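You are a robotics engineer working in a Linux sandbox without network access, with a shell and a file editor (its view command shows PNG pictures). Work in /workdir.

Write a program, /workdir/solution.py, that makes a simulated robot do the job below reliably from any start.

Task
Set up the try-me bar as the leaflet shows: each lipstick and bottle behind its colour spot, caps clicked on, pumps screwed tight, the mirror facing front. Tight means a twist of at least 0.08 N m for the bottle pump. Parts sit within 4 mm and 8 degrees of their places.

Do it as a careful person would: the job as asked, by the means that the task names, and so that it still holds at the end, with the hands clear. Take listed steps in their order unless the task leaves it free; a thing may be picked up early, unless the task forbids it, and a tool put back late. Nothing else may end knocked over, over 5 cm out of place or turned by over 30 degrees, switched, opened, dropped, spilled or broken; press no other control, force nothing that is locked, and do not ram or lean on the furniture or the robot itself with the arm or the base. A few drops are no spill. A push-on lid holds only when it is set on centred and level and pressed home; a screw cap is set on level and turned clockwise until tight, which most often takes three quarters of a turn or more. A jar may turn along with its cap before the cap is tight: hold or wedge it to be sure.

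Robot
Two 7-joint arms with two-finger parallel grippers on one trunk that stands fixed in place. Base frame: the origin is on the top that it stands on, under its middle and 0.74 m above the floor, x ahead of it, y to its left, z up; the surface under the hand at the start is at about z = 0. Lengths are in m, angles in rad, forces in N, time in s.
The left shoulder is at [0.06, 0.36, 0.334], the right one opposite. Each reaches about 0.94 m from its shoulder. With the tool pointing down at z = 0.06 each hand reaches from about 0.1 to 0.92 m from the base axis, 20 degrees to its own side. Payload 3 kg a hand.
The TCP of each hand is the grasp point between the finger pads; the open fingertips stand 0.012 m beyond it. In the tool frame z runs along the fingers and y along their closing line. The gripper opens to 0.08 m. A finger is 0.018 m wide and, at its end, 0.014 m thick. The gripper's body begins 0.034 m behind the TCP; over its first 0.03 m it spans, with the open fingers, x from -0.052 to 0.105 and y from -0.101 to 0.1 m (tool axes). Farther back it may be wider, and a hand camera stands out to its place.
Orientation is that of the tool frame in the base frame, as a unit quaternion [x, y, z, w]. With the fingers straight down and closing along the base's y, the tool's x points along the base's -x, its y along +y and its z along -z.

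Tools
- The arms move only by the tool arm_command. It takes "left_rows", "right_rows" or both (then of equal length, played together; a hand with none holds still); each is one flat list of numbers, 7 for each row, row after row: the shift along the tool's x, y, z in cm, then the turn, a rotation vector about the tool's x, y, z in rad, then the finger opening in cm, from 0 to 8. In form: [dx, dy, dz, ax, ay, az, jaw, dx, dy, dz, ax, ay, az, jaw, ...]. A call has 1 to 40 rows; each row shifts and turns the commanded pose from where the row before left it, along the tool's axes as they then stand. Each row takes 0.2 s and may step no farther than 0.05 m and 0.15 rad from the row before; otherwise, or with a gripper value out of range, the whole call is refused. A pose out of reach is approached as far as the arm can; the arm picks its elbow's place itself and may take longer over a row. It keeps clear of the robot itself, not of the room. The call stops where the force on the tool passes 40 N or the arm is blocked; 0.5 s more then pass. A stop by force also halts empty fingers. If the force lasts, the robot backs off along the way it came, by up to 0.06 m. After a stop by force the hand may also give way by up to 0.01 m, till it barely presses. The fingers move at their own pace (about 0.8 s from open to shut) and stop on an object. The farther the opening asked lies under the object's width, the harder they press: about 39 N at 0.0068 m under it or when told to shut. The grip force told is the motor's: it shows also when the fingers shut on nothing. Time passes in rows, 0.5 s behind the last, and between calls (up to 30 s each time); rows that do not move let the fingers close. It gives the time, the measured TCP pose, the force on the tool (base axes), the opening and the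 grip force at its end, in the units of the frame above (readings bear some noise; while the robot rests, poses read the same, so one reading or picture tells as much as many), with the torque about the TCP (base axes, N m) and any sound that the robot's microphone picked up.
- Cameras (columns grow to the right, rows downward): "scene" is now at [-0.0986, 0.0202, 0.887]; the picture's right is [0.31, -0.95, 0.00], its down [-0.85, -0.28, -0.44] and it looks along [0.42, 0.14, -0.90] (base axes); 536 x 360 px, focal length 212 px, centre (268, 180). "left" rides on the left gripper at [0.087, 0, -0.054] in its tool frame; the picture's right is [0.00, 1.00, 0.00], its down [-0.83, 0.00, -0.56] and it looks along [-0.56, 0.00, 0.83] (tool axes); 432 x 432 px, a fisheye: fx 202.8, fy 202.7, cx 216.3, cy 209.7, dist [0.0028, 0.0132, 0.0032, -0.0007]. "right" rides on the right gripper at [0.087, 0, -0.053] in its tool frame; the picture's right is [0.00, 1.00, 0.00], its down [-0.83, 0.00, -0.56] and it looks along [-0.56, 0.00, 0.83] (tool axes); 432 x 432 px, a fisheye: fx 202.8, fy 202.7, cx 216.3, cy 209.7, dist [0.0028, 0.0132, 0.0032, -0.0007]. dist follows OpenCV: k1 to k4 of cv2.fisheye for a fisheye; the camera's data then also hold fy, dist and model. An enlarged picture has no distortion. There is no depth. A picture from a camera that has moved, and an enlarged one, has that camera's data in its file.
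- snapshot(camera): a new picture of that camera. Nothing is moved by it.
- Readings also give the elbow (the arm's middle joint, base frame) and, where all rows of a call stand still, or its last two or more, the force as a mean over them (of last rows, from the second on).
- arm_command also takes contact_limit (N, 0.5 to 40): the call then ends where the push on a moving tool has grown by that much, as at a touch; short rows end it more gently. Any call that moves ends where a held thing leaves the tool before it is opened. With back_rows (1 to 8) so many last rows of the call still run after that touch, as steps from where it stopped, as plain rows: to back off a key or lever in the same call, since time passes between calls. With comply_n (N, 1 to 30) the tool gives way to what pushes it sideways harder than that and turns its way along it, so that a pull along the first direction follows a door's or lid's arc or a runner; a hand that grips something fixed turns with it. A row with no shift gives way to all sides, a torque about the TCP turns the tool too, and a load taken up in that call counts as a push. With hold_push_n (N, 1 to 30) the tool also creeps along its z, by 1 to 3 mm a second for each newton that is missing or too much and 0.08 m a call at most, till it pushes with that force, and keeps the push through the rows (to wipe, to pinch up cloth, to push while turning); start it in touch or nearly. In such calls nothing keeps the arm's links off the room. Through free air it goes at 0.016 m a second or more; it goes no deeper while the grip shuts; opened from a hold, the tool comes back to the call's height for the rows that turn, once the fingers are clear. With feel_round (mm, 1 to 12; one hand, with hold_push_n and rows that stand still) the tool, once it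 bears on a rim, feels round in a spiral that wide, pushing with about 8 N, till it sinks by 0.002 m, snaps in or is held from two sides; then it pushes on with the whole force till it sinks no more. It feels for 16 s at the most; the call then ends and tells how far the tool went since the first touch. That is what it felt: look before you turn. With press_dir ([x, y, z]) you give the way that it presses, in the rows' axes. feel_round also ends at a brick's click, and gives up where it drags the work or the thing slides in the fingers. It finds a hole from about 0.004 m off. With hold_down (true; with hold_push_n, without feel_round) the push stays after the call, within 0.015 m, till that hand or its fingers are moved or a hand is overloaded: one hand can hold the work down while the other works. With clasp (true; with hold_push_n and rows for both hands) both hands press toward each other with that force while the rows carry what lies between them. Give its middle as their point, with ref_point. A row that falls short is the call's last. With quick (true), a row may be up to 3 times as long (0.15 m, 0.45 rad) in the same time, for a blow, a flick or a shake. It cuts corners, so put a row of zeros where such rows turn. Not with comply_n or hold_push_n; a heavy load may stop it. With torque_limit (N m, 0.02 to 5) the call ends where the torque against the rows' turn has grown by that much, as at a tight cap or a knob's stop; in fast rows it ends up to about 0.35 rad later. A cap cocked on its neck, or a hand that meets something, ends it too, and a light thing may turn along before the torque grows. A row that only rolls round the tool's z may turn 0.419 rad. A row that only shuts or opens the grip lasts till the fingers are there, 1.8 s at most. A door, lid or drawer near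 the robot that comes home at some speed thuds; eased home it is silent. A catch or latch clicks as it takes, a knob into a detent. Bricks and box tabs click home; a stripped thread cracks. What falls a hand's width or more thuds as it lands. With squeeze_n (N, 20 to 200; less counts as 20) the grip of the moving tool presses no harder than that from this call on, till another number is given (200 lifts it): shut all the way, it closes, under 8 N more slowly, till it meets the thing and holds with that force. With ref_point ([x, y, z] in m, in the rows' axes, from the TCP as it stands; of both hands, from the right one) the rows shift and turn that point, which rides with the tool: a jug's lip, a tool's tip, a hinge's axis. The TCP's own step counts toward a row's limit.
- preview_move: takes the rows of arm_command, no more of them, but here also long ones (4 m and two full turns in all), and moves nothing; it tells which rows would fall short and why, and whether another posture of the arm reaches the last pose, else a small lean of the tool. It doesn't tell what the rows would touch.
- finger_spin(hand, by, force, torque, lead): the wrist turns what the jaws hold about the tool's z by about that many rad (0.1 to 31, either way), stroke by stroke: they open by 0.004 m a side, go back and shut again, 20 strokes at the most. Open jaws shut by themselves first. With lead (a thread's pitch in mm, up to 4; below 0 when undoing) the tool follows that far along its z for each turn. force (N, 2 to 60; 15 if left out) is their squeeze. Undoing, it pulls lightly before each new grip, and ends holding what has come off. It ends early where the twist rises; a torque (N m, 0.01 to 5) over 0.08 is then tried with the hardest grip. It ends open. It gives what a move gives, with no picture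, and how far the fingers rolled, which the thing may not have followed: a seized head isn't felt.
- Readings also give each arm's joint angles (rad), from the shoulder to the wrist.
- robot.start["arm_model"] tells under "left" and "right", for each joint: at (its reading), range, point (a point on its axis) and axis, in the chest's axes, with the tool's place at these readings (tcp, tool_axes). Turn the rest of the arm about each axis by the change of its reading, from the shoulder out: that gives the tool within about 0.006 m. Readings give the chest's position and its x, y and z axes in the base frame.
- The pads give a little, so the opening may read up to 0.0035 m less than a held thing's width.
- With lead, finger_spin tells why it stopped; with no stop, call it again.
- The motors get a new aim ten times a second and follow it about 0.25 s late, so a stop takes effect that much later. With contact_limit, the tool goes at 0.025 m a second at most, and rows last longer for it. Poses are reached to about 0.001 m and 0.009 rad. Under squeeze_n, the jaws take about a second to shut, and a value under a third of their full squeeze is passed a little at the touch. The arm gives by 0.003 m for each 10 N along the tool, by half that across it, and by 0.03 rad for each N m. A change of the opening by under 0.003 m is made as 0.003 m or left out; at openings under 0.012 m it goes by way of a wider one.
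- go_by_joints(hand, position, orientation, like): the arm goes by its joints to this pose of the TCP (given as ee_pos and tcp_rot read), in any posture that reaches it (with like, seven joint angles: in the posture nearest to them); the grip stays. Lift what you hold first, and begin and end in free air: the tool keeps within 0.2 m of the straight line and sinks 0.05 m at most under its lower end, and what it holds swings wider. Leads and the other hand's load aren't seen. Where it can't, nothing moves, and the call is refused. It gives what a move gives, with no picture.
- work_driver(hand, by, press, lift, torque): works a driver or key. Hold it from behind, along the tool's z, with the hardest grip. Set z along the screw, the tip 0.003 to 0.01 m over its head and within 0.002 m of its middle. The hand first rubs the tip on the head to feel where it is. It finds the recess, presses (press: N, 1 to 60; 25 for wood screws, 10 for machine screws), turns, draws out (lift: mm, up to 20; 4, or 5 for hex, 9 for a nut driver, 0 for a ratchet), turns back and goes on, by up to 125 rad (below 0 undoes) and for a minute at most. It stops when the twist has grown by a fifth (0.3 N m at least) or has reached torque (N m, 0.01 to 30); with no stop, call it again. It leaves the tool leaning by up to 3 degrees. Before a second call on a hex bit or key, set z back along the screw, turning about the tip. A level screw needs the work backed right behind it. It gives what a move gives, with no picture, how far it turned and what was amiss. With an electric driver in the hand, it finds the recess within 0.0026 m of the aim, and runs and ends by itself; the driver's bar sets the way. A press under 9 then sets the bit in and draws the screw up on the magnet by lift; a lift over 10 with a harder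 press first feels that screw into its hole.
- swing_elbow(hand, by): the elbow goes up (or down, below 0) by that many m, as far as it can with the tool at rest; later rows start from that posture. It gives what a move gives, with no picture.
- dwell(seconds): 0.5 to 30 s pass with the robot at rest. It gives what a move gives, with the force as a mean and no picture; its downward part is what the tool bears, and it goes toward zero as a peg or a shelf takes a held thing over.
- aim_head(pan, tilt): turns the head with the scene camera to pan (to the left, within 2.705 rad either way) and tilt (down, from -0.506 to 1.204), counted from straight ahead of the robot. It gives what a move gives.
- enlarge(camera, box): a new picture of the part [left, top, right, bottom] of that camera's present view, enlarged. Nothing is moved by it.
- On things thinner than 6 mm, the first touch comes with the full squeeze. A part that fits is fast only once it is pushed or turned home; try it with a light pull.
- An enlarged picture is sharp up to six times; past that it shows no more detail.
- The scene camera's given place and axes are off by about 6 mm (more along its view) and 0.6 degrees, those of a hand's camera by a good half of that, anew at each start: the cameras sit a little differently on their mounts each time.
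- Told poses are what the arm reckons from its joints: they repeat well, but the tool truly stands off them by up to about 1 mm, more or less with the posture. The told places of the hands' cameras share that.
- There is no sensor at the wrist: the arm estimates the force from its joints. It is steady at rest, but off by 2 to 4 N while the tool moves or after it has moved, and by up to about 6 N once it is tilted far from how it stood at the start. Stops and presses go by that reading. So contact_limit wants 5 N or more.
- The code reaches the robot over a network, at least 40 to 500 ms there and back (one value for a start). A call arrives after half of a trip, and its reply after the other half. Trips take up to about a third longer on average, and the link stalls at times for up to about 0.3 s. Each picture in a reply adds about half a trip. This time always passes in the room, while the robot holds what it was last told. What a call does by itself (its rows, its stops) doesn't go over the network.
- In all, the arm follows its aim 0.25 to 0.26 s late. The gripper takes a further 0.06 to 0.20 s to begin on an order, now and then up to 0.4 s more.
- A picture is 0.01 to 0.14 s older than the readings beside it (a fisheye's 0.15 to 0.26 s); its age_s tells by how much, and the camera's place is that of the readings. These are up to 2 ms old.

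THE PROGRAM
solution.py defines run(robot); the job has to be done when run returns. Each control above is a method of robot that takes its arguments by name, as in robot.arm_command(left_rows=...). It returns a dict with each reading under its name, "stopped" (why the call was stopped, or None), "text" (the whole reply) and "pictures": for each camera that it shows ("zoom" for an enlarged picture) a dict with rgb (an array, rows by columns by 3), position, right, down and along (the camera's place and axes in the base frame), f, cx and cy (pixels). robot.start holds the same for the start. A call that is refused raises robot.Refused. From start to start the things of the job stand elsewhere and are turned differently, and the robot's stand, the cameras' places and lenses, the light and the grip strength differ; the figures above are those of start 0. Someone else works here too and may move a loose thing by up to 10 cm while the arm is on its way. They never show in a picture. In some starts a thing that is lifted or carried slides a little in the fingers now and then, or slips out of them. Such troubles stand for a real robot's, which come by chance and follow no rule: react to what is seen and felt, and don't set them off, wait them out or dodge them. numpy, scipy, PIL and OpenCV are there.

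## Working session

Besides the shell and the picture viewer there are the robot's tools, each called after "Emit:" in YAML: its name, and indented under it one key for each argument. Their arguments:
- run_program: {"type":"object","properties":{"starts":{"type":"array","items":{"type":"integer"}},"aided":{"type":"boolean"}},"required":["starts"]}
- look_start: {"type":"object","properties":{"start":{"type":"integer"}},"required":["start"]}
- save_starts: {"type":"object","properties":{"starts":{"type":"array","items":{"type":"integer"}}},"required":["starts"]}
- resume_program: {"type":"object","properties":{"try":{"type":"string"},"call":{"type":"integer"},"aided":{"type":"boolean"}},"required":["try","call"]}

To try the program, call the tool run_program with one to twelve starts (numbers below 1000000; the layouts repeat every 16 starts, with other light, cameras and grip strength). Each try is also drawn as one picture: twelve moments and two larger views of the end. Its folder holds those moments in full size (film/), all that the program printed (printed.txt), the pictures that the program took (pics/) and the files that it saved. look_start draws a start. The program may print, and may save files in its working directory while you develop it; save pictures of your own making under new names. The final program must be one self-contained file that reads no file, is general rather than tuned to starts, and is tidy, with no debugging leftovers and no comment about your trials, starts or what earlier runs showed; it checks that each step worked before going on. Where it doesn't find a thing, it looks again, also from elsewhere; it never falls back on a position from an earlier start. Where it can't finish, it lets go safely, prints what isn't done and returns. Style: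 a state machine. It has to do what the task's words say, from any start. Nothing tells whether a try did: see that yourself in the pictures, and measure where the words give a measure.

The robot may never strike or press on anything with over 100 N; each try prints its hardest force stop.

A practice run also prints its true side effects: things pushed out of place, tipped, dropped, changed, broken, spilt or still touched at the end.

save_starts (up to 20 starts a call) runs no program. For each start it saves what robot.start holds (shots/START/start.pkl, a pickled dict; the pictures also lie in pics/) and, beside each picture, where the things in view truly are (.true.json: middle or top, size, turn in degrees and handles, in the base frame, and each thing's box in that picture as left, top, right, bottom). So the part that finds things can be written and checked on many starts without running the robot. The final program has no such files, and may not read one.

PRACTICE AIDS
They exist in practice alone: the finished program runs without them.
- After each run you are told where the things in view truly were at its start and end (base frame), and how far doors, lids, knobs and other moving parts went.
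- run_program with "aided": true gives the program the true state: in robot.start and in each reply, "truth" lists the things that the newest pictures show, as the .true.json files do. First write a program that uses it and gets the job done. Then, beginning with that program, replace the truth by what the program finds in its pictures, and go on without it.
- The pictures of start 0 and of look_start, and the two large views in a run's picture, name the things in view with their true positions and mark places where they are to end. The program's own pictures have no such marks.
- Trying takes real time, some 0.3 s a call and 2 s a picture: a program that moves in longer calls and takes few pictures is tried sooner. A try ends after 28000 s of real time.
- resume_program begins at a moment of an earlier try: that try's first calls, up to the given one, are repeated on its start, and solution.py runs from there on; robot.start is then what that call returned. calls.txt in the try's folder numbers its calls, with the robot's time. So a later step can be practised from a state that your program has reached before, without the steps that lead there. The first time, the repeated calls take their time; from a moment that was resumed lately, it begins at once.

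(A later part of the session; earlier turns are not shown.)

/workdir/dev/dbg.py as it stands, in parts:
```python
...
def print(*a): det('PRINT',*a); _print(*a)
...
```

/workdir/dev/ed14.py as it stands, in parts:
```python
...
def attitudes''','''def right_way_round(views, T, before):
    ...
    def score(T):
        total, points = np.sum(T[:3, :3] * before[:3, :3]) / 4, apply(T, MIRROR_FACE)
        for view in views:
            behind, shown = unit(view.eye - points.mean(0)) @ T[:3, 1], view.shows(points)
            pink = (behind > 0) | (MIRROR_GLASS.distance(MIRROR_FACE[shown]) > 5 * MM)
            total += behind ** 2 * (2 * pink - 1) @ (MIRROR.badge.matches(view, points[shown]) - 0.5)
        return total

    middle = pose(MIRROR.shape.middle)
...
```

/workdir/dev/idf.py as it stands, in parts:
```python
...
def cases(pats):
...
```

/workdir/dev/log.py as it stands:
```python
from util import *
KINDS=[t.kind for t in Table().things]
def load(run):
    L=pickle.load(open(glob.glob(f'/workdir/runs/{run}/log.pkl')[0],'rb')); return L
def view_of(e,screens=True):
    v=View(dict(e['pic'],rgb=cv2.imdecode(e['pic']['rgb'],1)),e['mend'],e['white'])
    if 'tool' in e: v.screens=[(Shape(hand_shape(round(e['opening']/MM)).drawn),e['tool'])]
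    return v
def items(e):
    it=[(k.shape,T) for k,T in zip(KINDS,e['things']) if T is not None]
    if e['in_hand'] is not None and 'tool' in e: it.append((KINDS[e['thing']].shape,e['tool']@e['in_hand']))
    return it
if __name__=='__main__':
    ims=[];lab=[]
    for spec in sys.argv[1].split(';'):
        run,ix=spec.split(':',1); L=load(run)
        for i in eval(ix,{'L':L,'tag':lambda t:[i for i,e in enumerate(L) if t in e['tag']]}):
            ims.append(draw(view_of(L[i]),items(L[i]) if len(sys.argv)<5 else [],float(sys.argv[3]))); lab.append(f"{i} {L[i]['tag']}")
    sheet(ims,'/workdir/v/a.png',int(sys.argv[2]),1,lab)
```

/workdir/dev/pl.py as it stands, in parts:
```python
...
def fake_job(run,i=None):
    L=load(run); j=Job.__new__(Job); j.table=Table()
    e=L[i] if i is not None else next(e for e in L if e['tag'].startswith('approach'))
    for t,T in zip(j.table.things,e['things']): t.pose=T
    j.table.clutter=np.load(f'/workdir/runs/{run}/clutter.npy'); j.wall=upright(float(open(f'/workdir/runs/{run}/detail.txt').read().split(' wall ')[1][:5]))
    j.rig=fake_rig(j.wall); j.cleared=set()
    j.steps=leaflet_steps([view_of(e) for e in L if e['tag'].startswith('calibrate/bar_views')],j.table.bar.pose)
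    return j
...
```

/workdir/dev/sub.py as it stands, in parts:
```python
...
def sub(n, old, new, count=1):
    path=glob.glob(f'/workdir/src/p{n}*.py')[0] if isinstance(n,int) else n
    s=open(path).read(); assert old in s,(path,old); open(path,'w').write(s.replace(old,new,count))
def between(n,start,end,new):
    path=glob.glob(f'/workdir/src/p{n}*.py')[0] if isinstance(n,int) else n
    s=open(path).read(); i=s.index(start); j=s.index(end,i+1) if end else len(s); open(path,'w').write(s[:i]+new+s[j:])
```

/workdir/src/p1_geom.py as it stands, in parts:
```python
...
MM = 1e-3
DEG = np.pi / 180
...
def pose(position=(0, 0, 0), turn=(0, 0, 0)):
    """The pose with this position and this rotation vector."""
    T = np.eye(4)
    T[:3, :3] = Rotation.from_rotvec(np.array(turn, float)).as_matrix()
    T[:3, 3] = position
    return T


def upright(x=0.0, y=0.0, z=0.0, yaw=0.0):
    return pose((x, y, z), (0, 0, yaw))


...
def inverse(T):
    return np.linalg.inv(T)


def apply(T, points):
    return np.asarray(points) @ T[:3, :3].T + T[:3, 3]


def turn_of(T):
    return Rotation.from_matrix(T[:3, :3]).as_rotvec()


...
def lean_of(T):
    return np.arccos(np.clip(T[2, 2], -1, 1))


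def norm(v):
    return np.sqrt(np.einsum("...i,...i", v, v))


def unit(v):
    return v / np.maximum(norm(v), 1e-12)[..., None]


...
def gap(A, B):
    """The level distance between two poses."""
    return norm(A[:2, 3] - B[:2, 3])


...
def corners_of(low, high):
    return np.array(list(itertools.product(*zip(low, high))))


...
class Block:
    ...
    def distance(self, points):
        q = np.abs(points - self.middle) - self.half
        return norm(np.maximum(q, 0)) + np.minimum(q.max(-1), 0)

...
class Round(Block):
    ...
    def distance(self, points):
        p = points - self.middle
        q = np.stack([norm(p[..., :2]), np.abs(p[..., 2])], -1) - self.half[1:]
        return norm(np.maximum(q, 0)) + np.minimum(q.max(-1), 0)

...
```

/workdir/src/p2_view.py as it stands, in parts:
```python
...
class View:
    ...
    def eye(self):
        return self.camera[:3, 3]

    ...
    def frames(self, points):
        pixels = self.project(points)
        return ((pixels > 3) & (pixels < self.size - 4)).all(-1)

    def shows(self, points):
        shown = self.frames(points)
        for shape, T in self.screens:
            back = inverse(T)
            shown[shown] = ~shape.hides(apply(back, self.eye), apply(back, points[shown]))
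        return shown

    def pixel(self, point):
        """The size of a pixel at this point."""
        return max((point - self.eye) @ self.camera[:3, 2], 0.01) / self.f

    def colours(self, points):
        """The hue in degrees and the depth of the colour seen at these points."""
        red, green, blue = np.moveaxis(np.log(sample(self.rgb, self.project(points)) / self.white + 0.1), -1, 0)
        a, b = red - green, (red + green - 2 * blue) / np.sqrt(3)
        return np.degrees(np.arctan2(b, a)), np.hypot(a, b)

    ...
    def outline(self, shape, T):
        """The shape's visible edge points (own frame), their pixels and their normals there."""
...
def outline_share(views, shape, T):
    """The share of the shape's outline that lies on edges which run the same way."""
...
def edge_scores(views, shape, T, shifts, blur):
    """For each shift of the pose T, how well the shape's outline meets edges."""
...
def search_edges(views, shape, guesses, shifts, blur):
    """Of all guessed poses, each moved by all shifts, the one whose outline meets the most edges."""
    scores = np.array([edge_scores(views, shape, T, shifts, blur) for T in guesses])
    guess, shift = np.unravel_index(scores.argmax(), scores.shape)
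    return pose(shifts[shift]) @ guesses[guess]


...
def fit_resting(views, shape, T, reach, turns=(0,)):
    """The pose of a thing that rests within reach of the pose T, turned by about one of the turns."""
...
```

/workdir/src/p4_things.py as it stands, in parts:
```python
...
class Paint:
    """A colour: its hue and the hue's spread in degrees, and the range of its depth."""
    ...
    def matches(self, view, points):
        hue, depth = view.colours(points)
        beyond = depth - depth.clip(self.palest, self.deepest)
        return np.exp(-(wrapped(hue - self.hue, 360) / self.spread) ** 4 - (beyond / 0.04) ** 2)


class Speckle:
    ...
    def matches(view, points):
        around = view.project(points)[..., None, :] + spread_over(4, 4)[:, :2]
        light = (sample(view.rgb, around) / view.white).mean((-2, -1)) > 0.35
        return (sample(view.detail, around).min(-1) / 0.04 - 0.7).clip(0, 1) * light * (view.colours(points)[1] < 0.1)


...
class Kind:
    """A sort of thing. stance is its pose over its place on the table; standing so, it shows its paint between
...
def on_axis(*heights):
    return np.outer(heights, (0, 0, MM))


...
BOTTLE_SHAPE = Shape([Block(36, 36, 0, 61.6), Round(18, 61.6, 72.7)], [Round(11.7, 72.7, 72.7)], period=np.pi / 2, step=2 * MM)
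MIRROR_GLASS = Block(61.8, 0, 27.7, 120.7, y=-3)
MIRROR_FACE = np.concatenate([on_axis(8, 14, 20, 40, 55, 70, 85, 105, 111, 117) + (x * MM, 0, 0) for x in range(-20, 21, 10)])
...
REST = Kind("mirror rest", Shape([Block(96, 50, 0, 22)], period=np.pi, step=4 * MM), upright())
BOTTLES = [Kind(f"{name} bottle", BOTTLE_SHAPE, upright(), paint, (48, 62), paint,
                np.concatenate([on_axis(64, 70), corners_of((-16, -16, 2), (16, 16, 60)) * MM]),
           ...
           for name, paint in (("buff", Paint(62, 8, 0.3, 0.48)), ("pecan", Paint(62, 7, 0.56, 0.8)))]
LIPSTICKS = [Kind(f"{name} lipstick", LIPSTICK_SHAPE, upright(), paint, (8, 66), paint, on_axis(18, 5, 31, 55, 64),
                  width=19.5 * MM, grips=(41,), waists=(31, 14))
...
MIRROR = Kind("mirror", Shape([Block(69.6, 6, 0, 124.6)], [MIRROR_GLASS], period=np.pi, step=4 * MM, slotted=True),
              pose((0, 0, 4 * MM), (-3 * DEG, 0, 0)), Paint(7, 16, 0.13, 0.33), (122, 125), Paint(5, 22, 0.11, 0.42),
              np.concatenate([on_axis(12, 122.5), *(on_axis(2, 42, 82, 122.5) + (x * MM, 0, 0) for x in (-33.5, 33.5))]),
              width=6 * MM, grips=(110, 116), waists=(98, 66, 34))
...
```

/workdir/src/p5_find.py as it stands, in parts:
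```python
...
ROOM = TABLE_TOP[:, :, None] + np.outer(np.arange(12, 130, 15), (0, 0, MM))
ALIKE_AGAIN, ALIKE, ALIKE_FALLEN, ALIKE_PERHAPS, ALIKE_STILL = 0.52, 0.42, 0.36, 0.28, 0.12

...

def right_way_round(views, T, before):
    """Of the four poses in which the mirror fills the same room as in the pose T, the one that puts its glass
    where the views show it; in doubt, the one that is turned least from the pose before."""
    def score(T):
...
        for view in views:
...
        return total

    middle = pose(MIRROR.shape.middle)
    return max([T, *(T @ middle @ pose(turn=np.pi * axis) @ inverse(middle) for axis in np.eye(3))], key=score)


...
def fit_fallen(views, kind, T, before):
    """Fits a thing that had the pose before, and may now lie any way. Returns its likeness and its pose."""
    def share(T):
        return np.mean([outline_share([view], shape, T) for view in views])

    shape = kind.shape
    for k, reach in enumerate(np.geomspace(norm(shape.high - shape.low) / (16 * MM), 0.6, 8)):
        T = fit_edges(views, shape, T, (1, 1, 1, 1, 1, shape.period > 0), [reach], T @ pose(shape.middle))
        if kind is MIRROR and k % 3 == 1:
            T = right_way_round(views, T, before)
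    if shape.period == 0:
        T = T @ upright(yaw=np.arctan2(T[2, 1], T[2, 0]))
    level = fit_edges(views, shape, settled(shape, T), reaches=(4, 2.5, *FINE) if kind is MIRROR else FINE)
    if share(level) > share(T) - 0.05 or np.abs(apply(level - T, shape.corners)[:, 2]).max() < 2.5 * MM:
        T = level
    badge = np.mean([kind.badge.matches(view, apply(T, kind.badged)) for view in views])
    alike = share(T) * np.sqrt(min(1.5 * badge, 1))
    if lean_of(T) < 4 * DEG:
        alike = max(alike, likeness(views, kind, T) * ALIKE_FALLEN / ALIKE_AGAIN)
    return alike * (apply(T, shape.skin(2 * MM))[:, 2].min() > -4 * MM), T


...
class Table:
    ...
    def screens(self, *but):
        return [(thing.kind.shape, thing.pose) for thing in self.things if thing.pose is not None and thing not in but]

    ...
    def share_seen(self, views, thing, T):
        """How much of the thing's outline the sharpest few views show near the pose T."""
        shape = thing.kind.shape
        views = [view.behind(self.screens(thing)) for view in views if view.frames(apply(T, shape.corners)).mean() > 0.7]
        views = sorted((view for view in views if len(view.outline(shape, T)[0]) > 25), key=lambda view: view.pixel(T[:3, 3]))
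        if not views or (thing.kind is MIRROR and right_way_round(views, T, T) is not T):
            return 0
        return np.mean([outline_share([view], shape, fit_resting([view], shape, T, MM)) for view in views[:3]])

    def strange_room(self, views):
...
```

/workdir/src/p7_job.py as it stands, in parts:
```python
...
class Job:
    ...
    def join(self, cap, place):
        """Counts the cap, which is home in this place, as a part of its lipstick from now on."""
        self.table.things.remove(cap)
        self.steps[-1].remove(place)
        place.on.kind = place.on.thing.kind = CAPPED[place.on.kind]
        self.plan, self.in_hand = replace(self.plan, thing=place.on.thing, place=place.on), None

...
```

View /workdir/v/a.png

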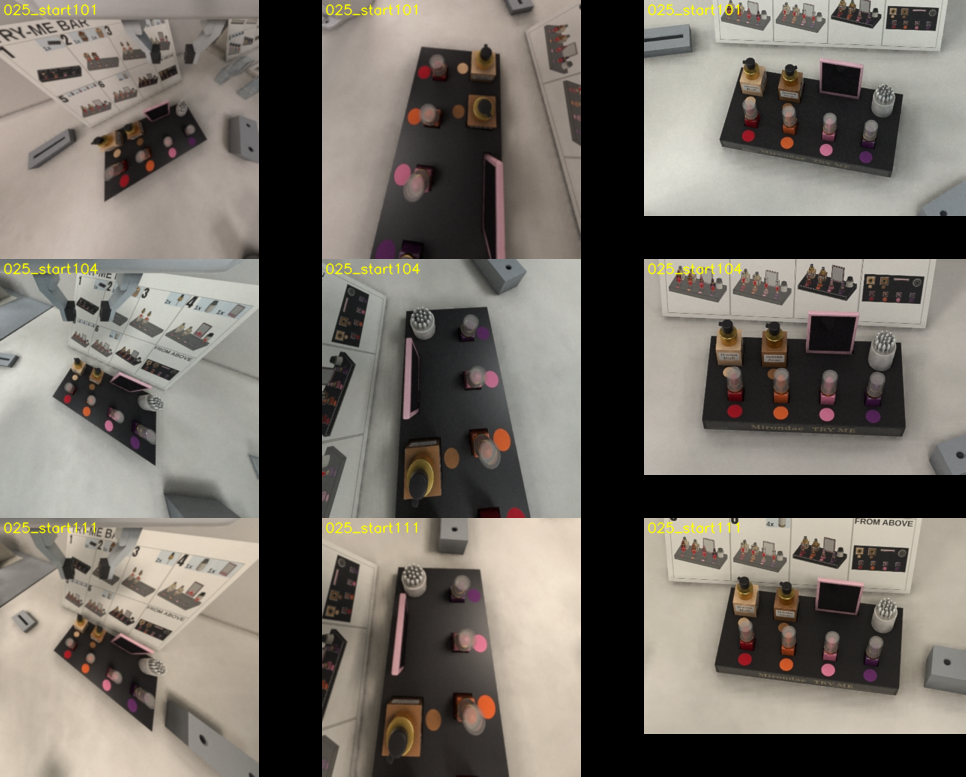

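```bash
cd /workdir/dev; cat sub.py; cat > ed15.py <<'EOF'
from sub import *
sub(5,'''        total, points = np.sum(T[:3, :3] * before[:3, :3]) / 4, apply(T, MIRROR_FACE)
        for view in views:
            behind, shown = unit(view.eye - points.mean(0)) @ T[:3, 1], view.shows(points)
            pink = (behind > 0) | (MIRROR_GLASS.distance(MIRROR_FACE[shown]) > 5 * MM)
            total += behind ** 2 * (2 * pink - 1) @ (MIRROR.badge.matches(view, points[shown]) - 0.5)
        return total
''','''        total = np.sum(T[:3, :3] * before[:3, :3]) / 4
        for view in views:
            behind = unit(view.eye - (T @ middle)[:3, 3]) @ T[:3, 1]
            face = apply(T @ upright(y=np.copysign(MIRROR.width / 2, behind)), MIRROR_FACE)
            pink = (behind > 0) | (MIRROR_GLASS.distance(MIRROR_FACE) > 5 * MM)
            total += behind ** 2 * view.shows(face) * (2 * pink - 1) @ (MIRROR.badge.matches(view, face) - 0.5)
        return total
''')
EOF
python3 ed15.py; cat util.py | head -20
cat > m6.py <<'EOF'
# margins of the right-way check for mirrors in the slot
from pl import *
from multiprocessing import Pool
middle = pose(MIRROR.shape.middle)
def scores(views,T):
    out=[]
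    for T in [T, *(T @ middle @ pose(turn=np.pi * axis) @ inverse(middle) for axis in np.eye(3))]:
        total=0
        for view in views:
            behind = unit(view.eye - (T @ middle)[:3, 3]) @ T[:3, 1]
            face = apply(T @ upright(y=np.copysign(MIRROR.width / 2, behind)), MIRROR_FACE)
            pink = (behind > 0) | (MIRROR_GLASS.distance(MIRROR_FACE) > 5 * MM)
            total += behind ** 2 * view.shows(face) * (2 * pink - 1) @ (MIRROR.badge.matches(view, face) - 0.5)
        out.append(total)
    return np.array(out)
def one(run):
    L=load(run); j=fake_job(run); tb=j.table; out=[run]
    th=[t for t in tb.things if t.kind is MIRROR][0]; place=j.steps[3][0]; n=0
    for i,e in enumerate(L):
        if e['tag'] in('survey','verify'):
            k=i
            while L[k-1]['tag'].startswith(e['tag']+'/'): k-=1
            es=[x for x in L[k:i+1] if 'backdrop' not in x['tag']]; after=L[min(i+1,len(L)-1)]
        elif e['tag']=='inspect' and e['kind']=='mirror': es=[e]; after=L[min(i+1,len(L)-1)]
        else: continue
        for t,T in zip(tb.things,after['things']): t.pose=T
        S=tb.bar.pose@place.seat
        if th.pose is None or gap(th.pose,S)>.005 or (n>3 and e['tag']=='survey'): continue
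        n+=1; shape=MIRROR.shape
        views = [view.behind(tb.screens(th)) for view in map(view_of,es) if view.frames(apply(S, shape.corners)).mean() > 0.7]
        views = sorted((view for view in views if len(view.outline(shape, S)[0]) > 25), key=lambda view: view.pixel(S[:3, 3]))
        F=fit_resting(views[:3],shape,S,MM); a,b=scores(views,S),scores(views,F)
        out.append(f"{e['tag'][0]} {a[0]-a[1:].max():.1f}/{b[0]-b[1:].max():.1f}({turn_of(inverse(S)@F)[0]/DEG:.0f})")
    return ' '.join(out)
if __name__=='__main__':
    cv2.setNumThreads(1)
    with Pool(2) as p:
        for o in p.imap(one,sorted(f.split('/')[-2] for pat in sys.argv[1].split(',') for f in glob.glob(f'../runs/{pat}/log.pkl'))): print(o,flush=True)
EOF
timeout 560 python3 m6.py "025*,024*,028_start55,022*"
```

```text
import glob
def sub(n, old, new, count=1):
    path=glob.glob(f'/workdir/src/p{n}*.py')[0] if isinstance(n,int) else n
    s=open(path).read(); assert old in s,(path,old); open(path,'w').write(s.replace(old,new,count))
def between(n,start,end,new):
    path=glob.glob(f'/workdir/src/p{n}*.py')[0] if isinstance(n,int) else n
    s=open(path).read(); i=s.index(start); j=s.index(end,i+1) if end else len(s); open(path,'w').write(s[:i]+new+s[j:])
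import os; os.environ["OMP_NUM_THREADS"]=os.environ["OPENBLAS_NUM_THREADS"]="1"
import pickle,sys,glob,numpy as np,cv2
sys.path.insert(0,'/workdir/dev'); from show import sheet
np.set_printoptions(precision=2,suppress=True,linewidth=160)
for _f in sorted(glob.glob('/workdir/src/p*.py')): exec(compile(open(_f).read(),_f,'exec'))
def draw(v,items,s=1):
    im=cv2.resize(np.uint8(v.rgb.clip(0,255)),None,fx=s,fy=s,interpolation=cv2.INTER_CUBIC)
    for sh,T in items:
        for u in v.outline(sh,T)[1]: cv2.circle(im,tuple(np.int32(((u+.5)*s-.5)*16)),10,(0,255,0),-1,cv2.LINE_AA,4)
    return im[::-1,::-1] if v.size[0]==432 else im
022_start16
022_start17
022_start18
022_start19
022_start20
022_start24
022_start25
022_start30
024_start32 i 0.0/-0.0(0) v 1.6/2.6(1)
024_start33
024_start34 i 0.0/-0.0(-1) s 7.8/6.9(-1) s 6.3/6.1(-1) s 7.6/7.8(-1) v 5.8/5.0(-1)
024_start35
024_start36 i -0.0/-0.0(-0) s 3.1/3.6(1) s 3.3/3.6(0) s 3.9/3.8(0)
024_start38 i -0.0/-0.0(-0) s 4.4/4.6(0) s 4.6/4.8(0) v 3.7/4.7(0)
024_start39 i -0.0/0.0(2) s -2.4/4.0(2) s -3.3/3.1(2) v -3.2/1.0(2)
024_start40 i 1.3/1.3(0) s 8.0/8.1(1) v 4.5/4.7(1)
024_start42 s 7.6/5.0(5)
025_start100 i 0.0/0.0(-2) v 4.6/1.4(-1)
025_start101 i -0.0/-0.0(-0) v 1.2/1.7(0)
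025_start104 i -0.0/-0.0(2) v -0.3/3.9(2)
025_start106 i -0.0/0.0(1) v 2.0/3.4(1)
025_start107 i 0.3/1.0(0) v 0.5/3.4(1)
025_start108 i 0.0/-0.0(-2) v 5.5/4.7(-1)
025_start109 s 5.5/7.3(-4) s 5.0/3.2(4) s 5.6/7.1(-3) s 4.8/3.6(3)
025_start110 s 8.4/4.7(7) i -0.0/-0.0(0) s 2.5/5.3(1) s 2.9/6.1(1) v 0.8/3.5(1)
025_start111 i -1.3/0.5(4) v -5.3/0.9(4)
028_start55 i -0.0/-0.0(-0) v -5.7/-5.6(0)
```

```bash
cd /workdir/dev; cat > ed16.py <<'EOF'
from sub import *
sub(5,'def right_way_round(views, T, before):','def right_way_round(views, T, before, bias=1.0):')
sub(5,'total = np.sum(T[:3, :3] * before[:3, :3]) / 4','total = bias * np.sum(T[:3, :3] * before[:3, :3]) / 4')
sub(5,'''        if not views or (thing.kind is MIRROR and right_way_round(views, T, T) is not T):
            return 0
        return np.mean([outline_share([view], shape, fit_resting([view], shape, T, MM)) for view in views[:3]])
''','''        if views and thing.kind is MIRROR:
            leaning = fit_resting(views[:3], shape, T, MM)
            if right_way_round(views, leaning, T, bias=2.5) is not leaning:
                return 0
        return np.mean([outline_share([view], shape, fit_resting([view], shape, T, MM)) for view in views[:3]] or 0)
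''')
sub(5,'"""How much of the thing\'s outline the sharpest few views show near the pose T."""','"""How much of the thing\'s outline the sharpest few views show near the pose T, the right way round."""')
EOF
python3 ed16.py; timeout 570 python3 m4.py "025*,028_start55"
```

```text
025_start100 first [-0.3 -0.1 -0. ] dyaw 0 like 0.90 rest True iS0.70 vS0.68
025_start101 first [-0.2  0.6 -0. ] dyaw 0 like 1.03 rest True iS0.66 vS0.63
025_start104 first [-0.1  0.6  0. ] dyaw -0 like 0.88 rest True s-0.24 iS0.68 vS0.73
025_start106 first [ 0.1 -0.1 -0. ] dyaw 1 like 0.87 rest True iS0.69 vS0.75
025_start107 first [-0.   0.4 -0. ] dyaw 0 like 0.78 rest True iS0.84 vS0.76
025_start108 first [-0.2 -0.7  0. ] dyaw -0 like 0.99 rest True iS0.90 vS0.72
025_start109 first [ 0.1  0.1 -0. ] dyaw 0 like 0.62 rest True sS0.45 v-0.29 sS0.27 v-0.27 s-0.29 sS0.39 v-0.31 sS0.47 v-0.34 sS0.49 v-0.31 sS0.39 v-0.30 s-0.28 sS0.39 v-0.32 sS0.43 v-0.36 s-0.29 v-0.30
025_start110 first [0.4 0.3 0. ] dyaw 0 like 1.01 rest True sS0.35 s-0.33 iS0.76 sS0.74 sS0.72 sS0.74 sS0.74 sS0.73 sS0.73 vS0.76
025_start111 first [1.2 0.2 0. ] dyaw -0 like 0.82 rest True iS0.82 vS0.63
028_start55 first [-0.1 -0.  -0. ] dyaw -0 like 0.86 rest True s-0.19 s-0.31 s-0.29 s-0.26 iS0.77 vS0.00
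```

```bash
cd /workdir/dev; timeout 575 python3 idf.py "024*,028*" . x
```

```text
pecan  02436#41 [ 466 -207   18]/90 was 0.43 [-0.7 -0.5  0.2]/90 now 0.36 [-0.6 -0.5  0. ]/90 9s
pecan  02436#59 [ 464 -198   18]/90 was 0.47 [-0.9 -0.7  0.2]/90 now 0.47 [-11.1  -4.1  -1.7]/92 12s
pecan  02436#79 [479 527  18]/90 was 0.48 [ 0.4 -2.   0.1]/90 now 0.43 [ 0.3 -2.   0. ]/90 12s
cap 02435#235 [ 528 -243   10]/90 was 0.57 [ 0.  -1.  -0.9]/94 now 0.56 [ 0.  -1.  -0.9]/94 3s
cap 02435#294 [ 525 -321   11]/90 was 0.53 [-0.1 -1.4 -0.3]/91 now 0.52 [-1.1 -1.8 -0.5]/90 3s
mirror 02855#78 [405 379  20]/103 was 0.70 [-1.6 -0.4 -0.2]/77 now 0.63 [-1.5 -0.5  0.3]/77 10s
swab p 02432#66 [ 541 -219   18]/90 was 0.57 [ 0.7 -0.2  0.6]/91 now 0.28 [-7.6 -1.5  0.1]/90 6s
swab p 02432#78 [ 542 -224   18]/90 was 0.66 [ 0.4 -0.1  0.3]/91 now 0.33 [-7.  -1.2  0.1]/90 6s
swab p 02432#84 [ 540 -207   18]/90 was 0.47 [-0.5 -0.2  0.8]/89 now 0.39 [-1.5 -0.7  2.1]/97 6s
swab p 02432#96 [ 539 -211   18]/90 was 0.63 [0.7 0.6 0.2]/91 now 0.41 [-0.8 -0.6  1.9]/96 6s
swab p 02432#102 [ 542 -226   18]/90 was 0.26 [-1.3 -5.4  2.5]/98 now 0.31 [-1.5 -3.9  2.8]/99 6s
swab p 02440#69 [ 552 -242   18]/90 was 0.64 [0.7 1.5 0.2]/90 now 0.32 [-2.7 -0.8  5.2]/90 6s
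swab p 02440#81 [ 546 -286   18]/90 was 0.47 [-0.4  1.2  1.8]/96 now 0.29 [-8.9  2.6  0.1]/90 5s
swab p 02440#98 [520 546  18]/90 was 0.65 [-0.4  2.   0.1]/90 now 0.66 [-0.4  2.1  0.1]/90 6s
76 mean err was 1.2677477244098634 now 1.692062130512419
```

```bash
cd /workdir/dev; ls old old/src_025; diff old/src_025/p5* ../src/p5* | head -120; diff old/src_025/p4* ../src/p4*; ls -d old/src_02*
```

```text
old:
p1_geom.py
p2_view.py
p3_arm.py
p4_things.py
p5_find.py
p6_plan.py
p7_job.py
solution_025.py
src_024
src_025

old/src_025:
p1_geom.py
p2_view.py
p3_arm.py
p4_things.py
p5_find.py
p6_plan.py
p7_job.py
112,118c112,122
< def right_way_round(views, T):
<     """The mirror's pose T, turned or upended if the views show its glass elsewhere than this pose puts it."""
<     def pinkness(T, low, high):
<         face = apply(T, np.concatenate([on_axis(*np.linspace(low, high, 4)) + (x * MM, 0, 0) for x in range(-20, 21, 10)]))
<         sides = [-unit(view.eye - face.mean(0)) @ T[:3, 1] for view in views]
<         return np.array([(side, (MIRROR.badge.matches(view, face[view.shows(face)]) - 0.5).sum())
<                          for side, view in zip(sides, views)]).T
---
> def right_way_round(views, T, before, bias=1.0):
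>     """Of the four poses in which the mirror fills the same room as in the pose T, the one that puts its glass
>     where the views show it; in doubt, the one that is turned least from the pose before."""
>     def score(T):
>         total = bias * np.sum(T[:3, :3] * before[:3, :3]) / 4
>         for view in views:
>             behind = unit(view.eye - (T @ middle)[:3, 3]) @ T[:3, 1]
>             face = apply(T @ upright(y=np.copysign(MIRROR.width / 2, behind)), MIRROR_FACE)
>             pink = (behind > 0) | (MIRROR_GLASS.distance(MIRROR_FACE) > 5 * MM)
>             total += behind ** 2 * view.shows(face) * (2 * pink - 1) @ (MIRROR.badge.matches(view, face) - 0.5)
>         return total
121,127c125
<     side, pink = pinkness(T, 34, 90)
<     if (side * np.abs(side)) @ pink > 0:
<         T = T @ upright(yaw=np.pi)
<     (side, top), (_, foot) = pinkness(T, 104, 118), pinkness(T, 6, 20)
<     if side.clip(0) ** 2 @ (top - foot) > 1:
<         T = T @ middle @ DOWN @ inverse(middle)
<     return T
---
>     return max([T, *(T @ middle @ pose(turn=np.pi * axis) @ inverse(middle) for axis in np.eye(3))], key=score)
164,165c162,177
< def fit_fallen(views, kind, T):
<     """Fits a thing that may lie any way to the views. Returns its likeness and its pose."""
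---
> def settled(shape, T):
>     """The pose T, made level if it nearly is, and put down on the table, the rest or the bar if it is near one."""
>     steepest = max(np.concatenate([T[:3, :3].T, -T[:3, :3].T]), key=lambda axis: axis[2])
>     if steepest[2] > np.cos(4 * DEG):
>         middle = pose(apply(T, shape.middle))
>         T = middle @ pose(turn=np.cross(steepest, (0, 0, 1))) @ inverse(middle) @ T
>     foot = apply(T, shape.skin(2 * MM))[:, 2].min()
>     rise = min((level - foot for level in (0, REST.shape.high[2], BAR.shape.high[2])), key=abs)
>     return raised(T, rise) if abs(rise) < 5 * MM else T
> 
> 
> def fit_fallen(views, kind, T, before):
>     """Fits a thing that had the pose before, and may now lie any way. Returns its likeness and its pose."""
>     def share(T):
>         return np.mean([outline_share([view], shape, T) for view in views])
> 
167c179
<     for reach in np.geomspace(norm(shape.high - shape.low) / (16 * MM), 0.6, 8):
---
>     for k, reach in enumerate(np.geomspace(norm(shape.high - shape.low) / (16 * MM), 0.6, 8)):
169,175c181,183
<     foot = apply(T, shape.skin(2 * MM))[:, 2].min()
<     badge = np.mean([kind.badge.matches(view, apply(T, kind.badged)) for view in views])
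<     alike = np.mean([outline_share([view], shape, T) for view in views]) * np.sqrt(min(1.5 * badge, 1)) * (foot > -4 * MM)
<     if lean_of(T) < 4 * DEG and not shape.wobbles:
<         T = upright(*apply(T, shape.middle), yaw_of(T)) @ pose(-shape.middle)
<         alike = max(alike, likeness(views, kind, T) * ALIKE_FALLEN / ALIKE_AGAIN * (foot > -4 * MM))
<     elif shape.period == 0:
---
>         if kind is MIRROR and k % 3 == 1:
>             T = right_way_round(views, T, before)
>     if shape.period == 0:
177,180c185,192
<     for level in (0, BAR_TOP * MM):
<         if abs(foot - level) < 2.5 * MM:
<             T = raised(T, level - foot)
<     return alike, right_way_round(views, T) if kind is MIRROR else T
---
>     level = fit_edges(views, shape, settled(shape, T), reaches=(4, 2.5, *FINE) if kind is MIRROR else FINE)
>     if share(level) > share(T) - 0.05 or np.abs(apply(level - T, shape.corners)[:, 2]).max() < 2.5 * MM:
>         T = level
>     badge = np.mean([kind.badge.matches(view, apply(T, kind.badged)) for view in views])
>     alike = share(T) * np.sqrt(min(1.5 * badge, 1))
>     if lean_of(T) < 4 * DEG:
>         alike = max(alike, likeness(views, kind, T) * ALIKE_FALLEN / ALIKE_AGAIN)
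>     return alike * (apply(T, shape.skin(2 * MM))[:, 2].min() > -4 * MM), T
244c256,259
<         if thing.kind is MIRROR and right_way_round(views, T)[:3, 1] @ T[:3, 1] < 0:
---
>         seen = right_way_round(views, T, T) if thing.kind is MIRROR else T
>         if seen[2, 2] < 0 and thing.trace is not None:
>             return 0, T
>         if seen[:3, 1] @ T[:3, 1] < 0:
249c264
<         """How much of the thing's outline the sharpest few views show near the pose T."""
---
>         """How much of the thing's outline the sharpest few views show near the pose T, the right way round."""
252a268,271
>         if views and thing.kind is MIRROR:
>             leaning = fit_resting(views[:3], shape, T, MM)
>             if right_way_round(views, leaning, T, bias=2.5) is not leaning:
>                 return 0
333c352,353
<         ticks = [np.arange(low, high, 2 * MM) for low, high in zip((*lead[:2] - half, 0), (*lead[:2] + half, 0.14))]
---
>         cell = max(half / 42, 2 * MM)
>         ticks = [np.arange(low, high, cell) for low, high in zip((*lead[:2] - half, 0), (*lead[:2] + half, 0.14))]
336c356,357
<         finds = [fit_fallen(views, kind, T) for T in fallen_guesses(views, kind, room, votes, lead)]
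---
>         before = np.eye(4) if thing.trace is None else thing.trace
>         finds = [fit_fallen(views, kind, T, before) for T in fallen_guesses(views, kind, room, votes, lead)]
72a73,74
> MIRROR_GLASS = Block(61.8, 0, 27.7, 120.7, y=-3)
> MIRROR_FACE = np.concatenate([on_axis(8, 14, 20, 40, 55, 70, 85, 105, 111, 117) + (x * MM, 0, 0) for x in range(-20, 21, 10)])
90c92
< MIRROR = Kind("mirror", Shape([Block(70, 6, 0, 124)], period=np.pi, step=4 * MM, wobbles=True),
---
> MIRROR = Kind("mirror", Shape([Block(69.6, 6, 0, 124.6)], [MIRROR_GLASS], period=np.pi, step=4 * MM, slotted=True),
100a103,106
> CAPPED_SHAPE = Shape([Block(19.1, 19.1, 0, 35.8), Round(21, 36, 76.8)], [Round(21, 41.5, 41.5)], period=np.pi / 2)
> CAPPED = {kind: replace(kind, name=f"capped {kind.name}", shape=CAPPED_SHAPE, painted=(8, 33), badged=on_axis(18, 5, 31),
>                         width=CAP.width, grips=(68, 76), waists=(31, 56, 14), squeeze=CAP.squeeze)
>           for kind in LIPSTICKS}
old/src_024
old/src_025
```

```bash
cd /workdir/dev; python3 log.py "024_start32:[66,67,68,69];024_start40:[69,70,71,72]" 4 0.6
```

```text
(no output)
```

View /workdir/v/a.png

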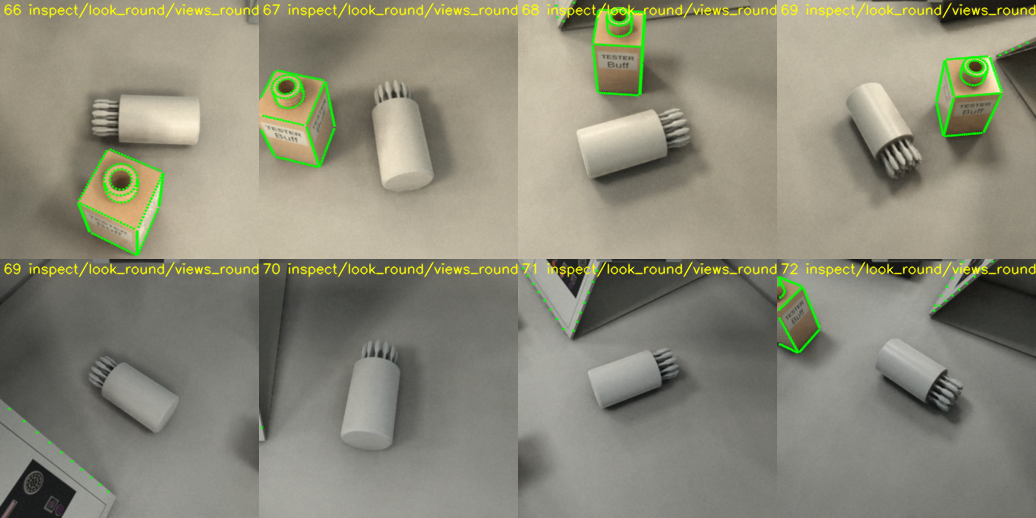

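```bash
cd /workdir/dev; cat > i2.py <<'EOF'
from idf import *
cs=[c for c in cases(['024*']) if (c[0][-2:],c[1]) in eval(sys.argv[1])]
ff=fit_fallen
import util
for c in cs:
    run,i,n,name,lead,true,tilt,*_=c
    def f(views,kind,T,before):
        a,F=ff(views,kind,T,before); m=kind.shape.middle
        print('  ',np.round(apply(T,m)/MM-true),round(lean_of(T)/DEG),round(np.arctan2(T[1,2],T[0,2])/DEG),'->',np.round(apply(F,m)/MM-true),round(lean_of(F)/DEG),round(np.arctan2(F[1,2],F[0,2])/DEG),round(a,2),'badge',round(np.mean([kind.badge.matches(view, apply(F, kind.badged)) for view in views]),2),'sc',edge_scores(views,kind.shape,T,np.zeros((1,3)),2.2*MM),edge_scores(views,kind.shape,F,np.zeros((1,3)),2.2*MM)); return a,F
    util.fit_fallen=f
    print(run,i); one(c)
EOF
python3 i2.py "[('32',66),('40',69),('36',59)]"
```

```text
024_start32 66
   [-6.  5. 12.] 105 17 -> [-4.  5. 10.] 103 16 0.22 badge 0.79 sc [0.78] [0.89]
   [-5.  0. 14.] 120 0 -> [-5.  1. 14.] 120 2 0.15 badge 0.5 sc [0.91] [0.91]
   [-4.  7. 19.] 120 15 -> [-3.  7. 15.] 121 14 0.16 badge 0.5 sc [0.75] [0.77]
   [-8. -2.  8.] 90 13 -> [-5. -3.  6.] 90 10 0.17 badge 0.75 sc [0.74] [0.94]
   [-7. -1.  7.] 105 3 -> [-3. -1.  5.] 103 7 0.28 badge 0.75 sc [0.81] [1.38]
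   [-4. -5.  7.] 105 30 -> [-4. -6.  9.] 109 27 0.15 badge 0.5 sc [0.83] [0.92]
   [-1. -8. 14.] 120 30 -> [-3. -8. 12.] 126 33 0.0 badge 0.25 sc [0.77] [0.81]
   [-6.  1.  4.] 90 26 -> [-2.  2.  0.] 90 24 0.19 badge 0.75 sc [0.64] [0.86]
   [21. 34.  8.] 90 -90 -> [21. 34.  2.] 95 -90 0.16 badge 0.5 sc [0.62] [0.63]
   [ 1. 20. 25.] 135 -18 -> [ 1. 20. 27.] 135 -20 0.16 badge 0.5 sc [0.62] [0.65]
   [-8.  0.  4.] 90 0 -> [-8. -1.  0.] 90 8 0.28 badge 0.5 sc [0.71] [0.96]
   [-4.  7. 14.] 120 -15 -> [-6.  5. 17.] 127 -17 0.0 badge 0.0 sc [0.65] [0.76]
   [-7.  5.  7.] 105 -10 -> [-5.  4.  7.] 106 -10 0.17 badge 0.5 sc [0.68] [0.85]
   [21. 30. 23.] 120 -90 -> [21. 29. 22.] 121 -92 0.18 badge 0.5 sc [0.56] [0.53]
   [-11.   1.   5.] 75 17 -> [-9.  2.  8.] 77 17 0.17 badge 0.8 sc [0.62] [0.62]
   [-2. -5.  4.] 90 39 -> [-1. -4.  0.] 90 39 0.09 badge 0.49 sc [0.57] [0.55]
024_start36 59
   [-11.  -3.  -1.] 90 -167 -> [-11.  -4.   0.] 90 -162 0.38 badge 0.36 sc [1.3] [1.52]
   [-2. -3. -1.] 90 13 -> [-1. -0.  0.] 90 18 0.44 badge 0.39 sc [1.32] [1.59]
   [-10.  -3.   2.] 105 -157 -> [-11.  -4.  -2.] 92 -162 0.47 badge 0.41 sc [1.21] [1.53]
   [-5. -0.  2.] 105 17 -> [-1. -0.  0.] 90 18 0.44 badge 0.39 sc [1.22] [1.59]
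   [ 0. -5. -1.] 90 26 -> [-1. -0.  0.] 90 18 0.44 badge 0.39 sc [1.13] [1.59]
   [-2.  1.  3.] 90 13 -> [-2.  1.  2.] 95 15 0.0 badge 0.22 sc [1.07] [1.15]
   [-8. -5.  2.] 105 -170 -> [-8. -5.  2.] 99 -167 0.17 badge 0.28 sc [1.01] [1.18]
   [-9. -6. -1.] 90 -154 -> [-11.  -4.   0.] 90 -162 0.38 badge 0.37 sc [1.06] [1.52]
   [-11.   1.   3.] 90 -167 -> [-11.  -0.   3.] 91 -166 0.18 badge 0.33 sc [1.06] [1.07]
   [-5. -6. 13.] 120 -150 -> [-4. -5. 16.] 120 -152 0.11 badge 0.36 sc [0.9] [0.85]
   [-14.  -6.  14.] 135 -144 -> [-14.  -5.  11.] 134 -147 0.0 badge 0.33 sc [0.89] [0.88]
   [ 0. -5.  3.] 90 26 -> [-1. -2. -1.] 92 21 0.0 badge 0.29 sc [0.93] [1.28]
   [-13.  -2.   3.] 90 -154 -> [-13.  -0.   4.] 89 -162 0.21 badge 0.32 sc [0.89] [1.08]
   [2. 7. 9.] 75 30 -> [1. 6. 8.] 76 27 0.14 badge 0.27 sc [0.9] [0.97]
   [-5. -7. 10.] 105 -157 -> [-6. -9. 11.] 102 -158 0.15 badge 0.34 sc [0.88] [0.87]
   [-33.  -2.  18.] 135 -36 -> [-32.  -2.  20.] 135 -38 0.16 badge 0.36 sc [0.89] [0.9]
024_start40 69
   [-8. -1.  8.] 90 -13 -> [-3. -1.  5.] 90 -8 0.32 badge 1.0 sc [0.87] [1.23]
   [-6.  0.  4.] 90 -26 -> [-2.  0.  0.] 90 -22 0.15 badge 0.5 sc [0.74] [0.96]
   [-7.  1. 16.] 105 -10 -> [-7.  2.  7.] 106 -7 0.11 badge 0.25 sc [0.71] [0.94]
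   [-5. -1. 12.] 105 -23 -> [-5.  1.  7.] 106 -22 0.15 badge 0.5 sc [0.72] [0.85]
   [-7. -5. 16.] 105 3 -> [-7. -4.  8.] 108 7 0.08 badge 0.25 sc [0.66] [0.85]
   [ -4. -15.  23.] 120 15 -> [ -4. -14.  24.] 123 14 0.13 badge 0.5 sc [0.65] [0.68]
   [ -5. -12.  23.] 120 0 -> [ -3. -11.  22.] 118 3 0.2 badge 1.0 sc [0.63] [0.61]
   [-4.  3. 23.] 120 -15 -> [-4.  3. 17.] 126 -18 0.0 badge 0.0 sc [0.62] [0.74]
   [-8. -4.  8.] 90 0 -> [-6. -1.  6.] 98 -2 0.21 badge 0.5 sc [0.61] [0.9]
   [-1.  0. 19.] 120 -30 -> [-3.  2. 15.] 122 -33 0.0 badge 0.0 sc [0.61] [0.63]
   [-2.  5. 16.] 105 -37 -> [-3.  5.  9.] 110 -35 0.04 badge 0.11 sc [0.57] [0.6]
   [-10.   3.   5.] 75 -23 -> [-9.  1.  4.] 72 -18 0.0 badge 0.32 sc [0.61] [0.77]
   [  0. -12.  25.] 135 0 -> [  0. -11.  19.] 133 1 0.1 badge 0.5 sc [0.56] [0.59]
   [  1. -19.  29.] 135 18 -> [  1. -17.  30.] 136 20 0.09 badge 0.25 sc [0.54] [0.54]
   [-2.  6.  4.] 90 -39 -> [-1.  4.  0.] 90 -40 0.0 badge 0.0 sc [0.53] [0.49]
   [-11.  -3.  10.] 75 -10 -> [-8. -1.  8.] 71 -18 0.25 badge 0.75 sc [0.54] [0.79]
```

```bash
cd /workdir/dev; python3 log.py "024_start36:[59,60,61,62,41,42,43,44]" 4 0.6 x
```

```text
(no output)
```

View /workdir/v/a.png

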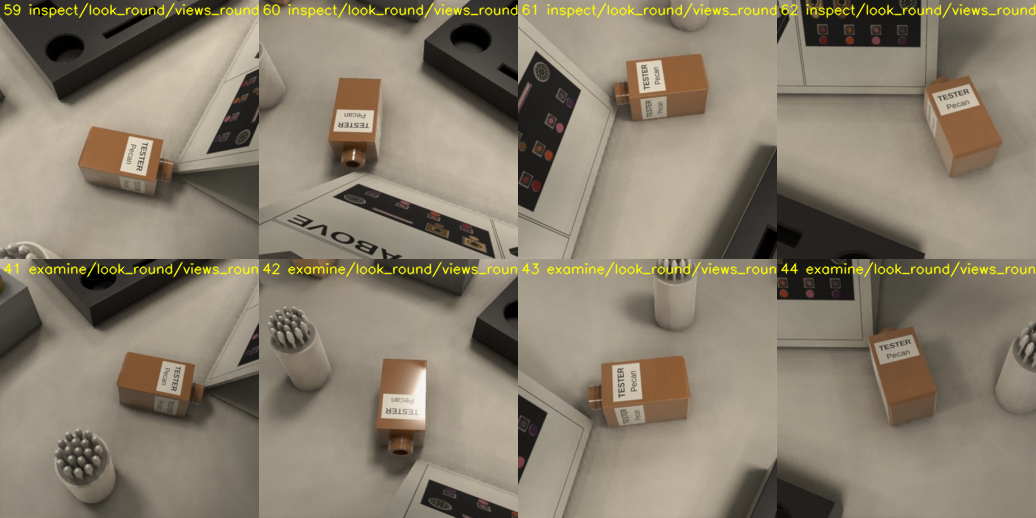

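```bash
cd /workdir/dev; cat > i3.py <<'EOF'
from idf import *
for c in cases(['024*','022*','021*']):
    run,i,n,name,lead,true,tilt,l0,at0,_=c
    if 'bottle' not in name or norm(at0-true)>3: continue
    L=load(run); k=[k for k,K in enumerate(KINDS) if K.name==name][0]; T=L[i+n]['things'][k]
    if T is None: continue
    out=''
    for P in (on_axis(63,66,69,72),corners_of((-16,-16,2),(16,16,60))*MM,corners_of((-13,-13,5),(13,13,22))*MM):
        H,D=np.concatenate([view_of(e).colours(apply(T,P)) for e in L[i:i+n]],1)
        out+=f" | {np.round(np.percentile(H,[15,50,85]))} {np.percentile(D,[15,50,85])}"
    print(run,i,name[:5],out)
EOF
python3 i3.py
```

```text
024_start36 41 pecan  | [57. 59. 61.] [0.31 0.47 0.57] | [56. 60. 61.] [0.17 0.48 0.58] | [56. 60. 62.] [0.24 0.5  0.63]
024_start36 47 pecan  | [56. 60. 61.] [0.3  0.49 0.55] | [58. 60. 61.] [0.19 0.5  0.58] | [58. 61. 61.] [0.22 0.55 0.62]
024_start36 53 pecan  | [-37.  60.  61.] [0.05 0.49 0.58] | [58. 60. 61.] [0.19 0.5  0.6 ] | [58. 60. 62.] [0.27 0.56 0.62]
024_start36 59 pecan  | [-85.  60.  61.] [0.06 0.5  0.55] | [57. 60. 62.] [0.17 0.51 0.6 ] | [58. 61. 62.] [0.27 0.57 0.62]
024_start36 65 pecan  | [-38.  60.  61.] [0.06 0.49 0.56] | [57. 60. 61.] [0.17 0.51 0.59] | [58. 61. 61.] [0.27 0.56 0.62]
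024_start36 71 pecan  | [-95.  60.  61.] [0.07 0.49 0.56] | [58. 60. 62.] [0.18 0.51 0.58] | [58. 61. 62.] [0.27 0.56 0.62]
024_start36 79 pecan  | [51. 59. 63.] [0.19 0.49 0.68] | [49. 60. 61.] [0.14 0.49 0.58] | [54. 61. 62.] [0.25 0.56 0.63]
```

```bash
cd /workdir/dev; cat > ed17.py <<'EOF'
from sub import *
between(4,'BOTTLES = [Kind','LIPSTICKS = [','''BOTTLES = [Kind(f"{name} bottle", BOTTLE_SHAPE, upright(), paint, (48, 62), replace(paint, palest=0.83 * paint.palest),
                np.concatenate([on_axis(66, 68, 70, 71), corners_of((-15, -15, 3), (15, 15, 59)) * MM]),
                width=36 * MM, grips=(54, 60, 64), waists=(46, 28))
           for name, paint in (("buff", Paint(62, 8, 0.3, 0.48)), ("pecan", Paint(62, 7, 0.56, 0.8)))]
''')
sub(5,'''    shape = kind.shape
    for k, reach in enumerate(''','''    shape = kind.shape
    T = search_edges(views, shape, [T], NEARBY, 1.5 * MM)
    for k, reach in enumerate(''')
sub(5,'ALIKE_AGAIN, ALIKE,','NEARBY = np.array(list(itertools.product(np.arange(-4, 5) * 2.5 * MM, repeat=3)))\nALIKE_AGAIN, ALIKE,')
sub(5,'np.sqrt(min(1.5 * badge, 1))','np.sqrt(min(1.5 * badge, 0.7 + 0.4 * badge))')
EOF
python3 ed17.py; timeout 575 python3 idf.py "024*,028*" . x
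```

```text
pecan  02436#79 [479 527  18]/90 was 0.48 [ 0.4 -2.   0.1]/90 now 0.51 [ 0.3 -2.   0. ]/90 12s
cap 02435#294 [ 525 -321   11]/90 was 0.53 [-0.1 -1.4 -0.3]/91 now 0.52 [-1.1 -1.8 -0.5]/90 3s
mirror 02855#78 [405 379  20]/103 was 0.70 [-1.6 -0.4 -0.2]/77 now 0.65 [-1.5 -0.5  0.2]/77 11s
swab p 02440#98 [520 546  18]/90 was 0.65 [-0.4  2.   0.1]/90 now 0.69 [-0.4  2.1  0.1]/90 7s
76 mean err was 1.2677477244098634 now 1.1215458581126212
```

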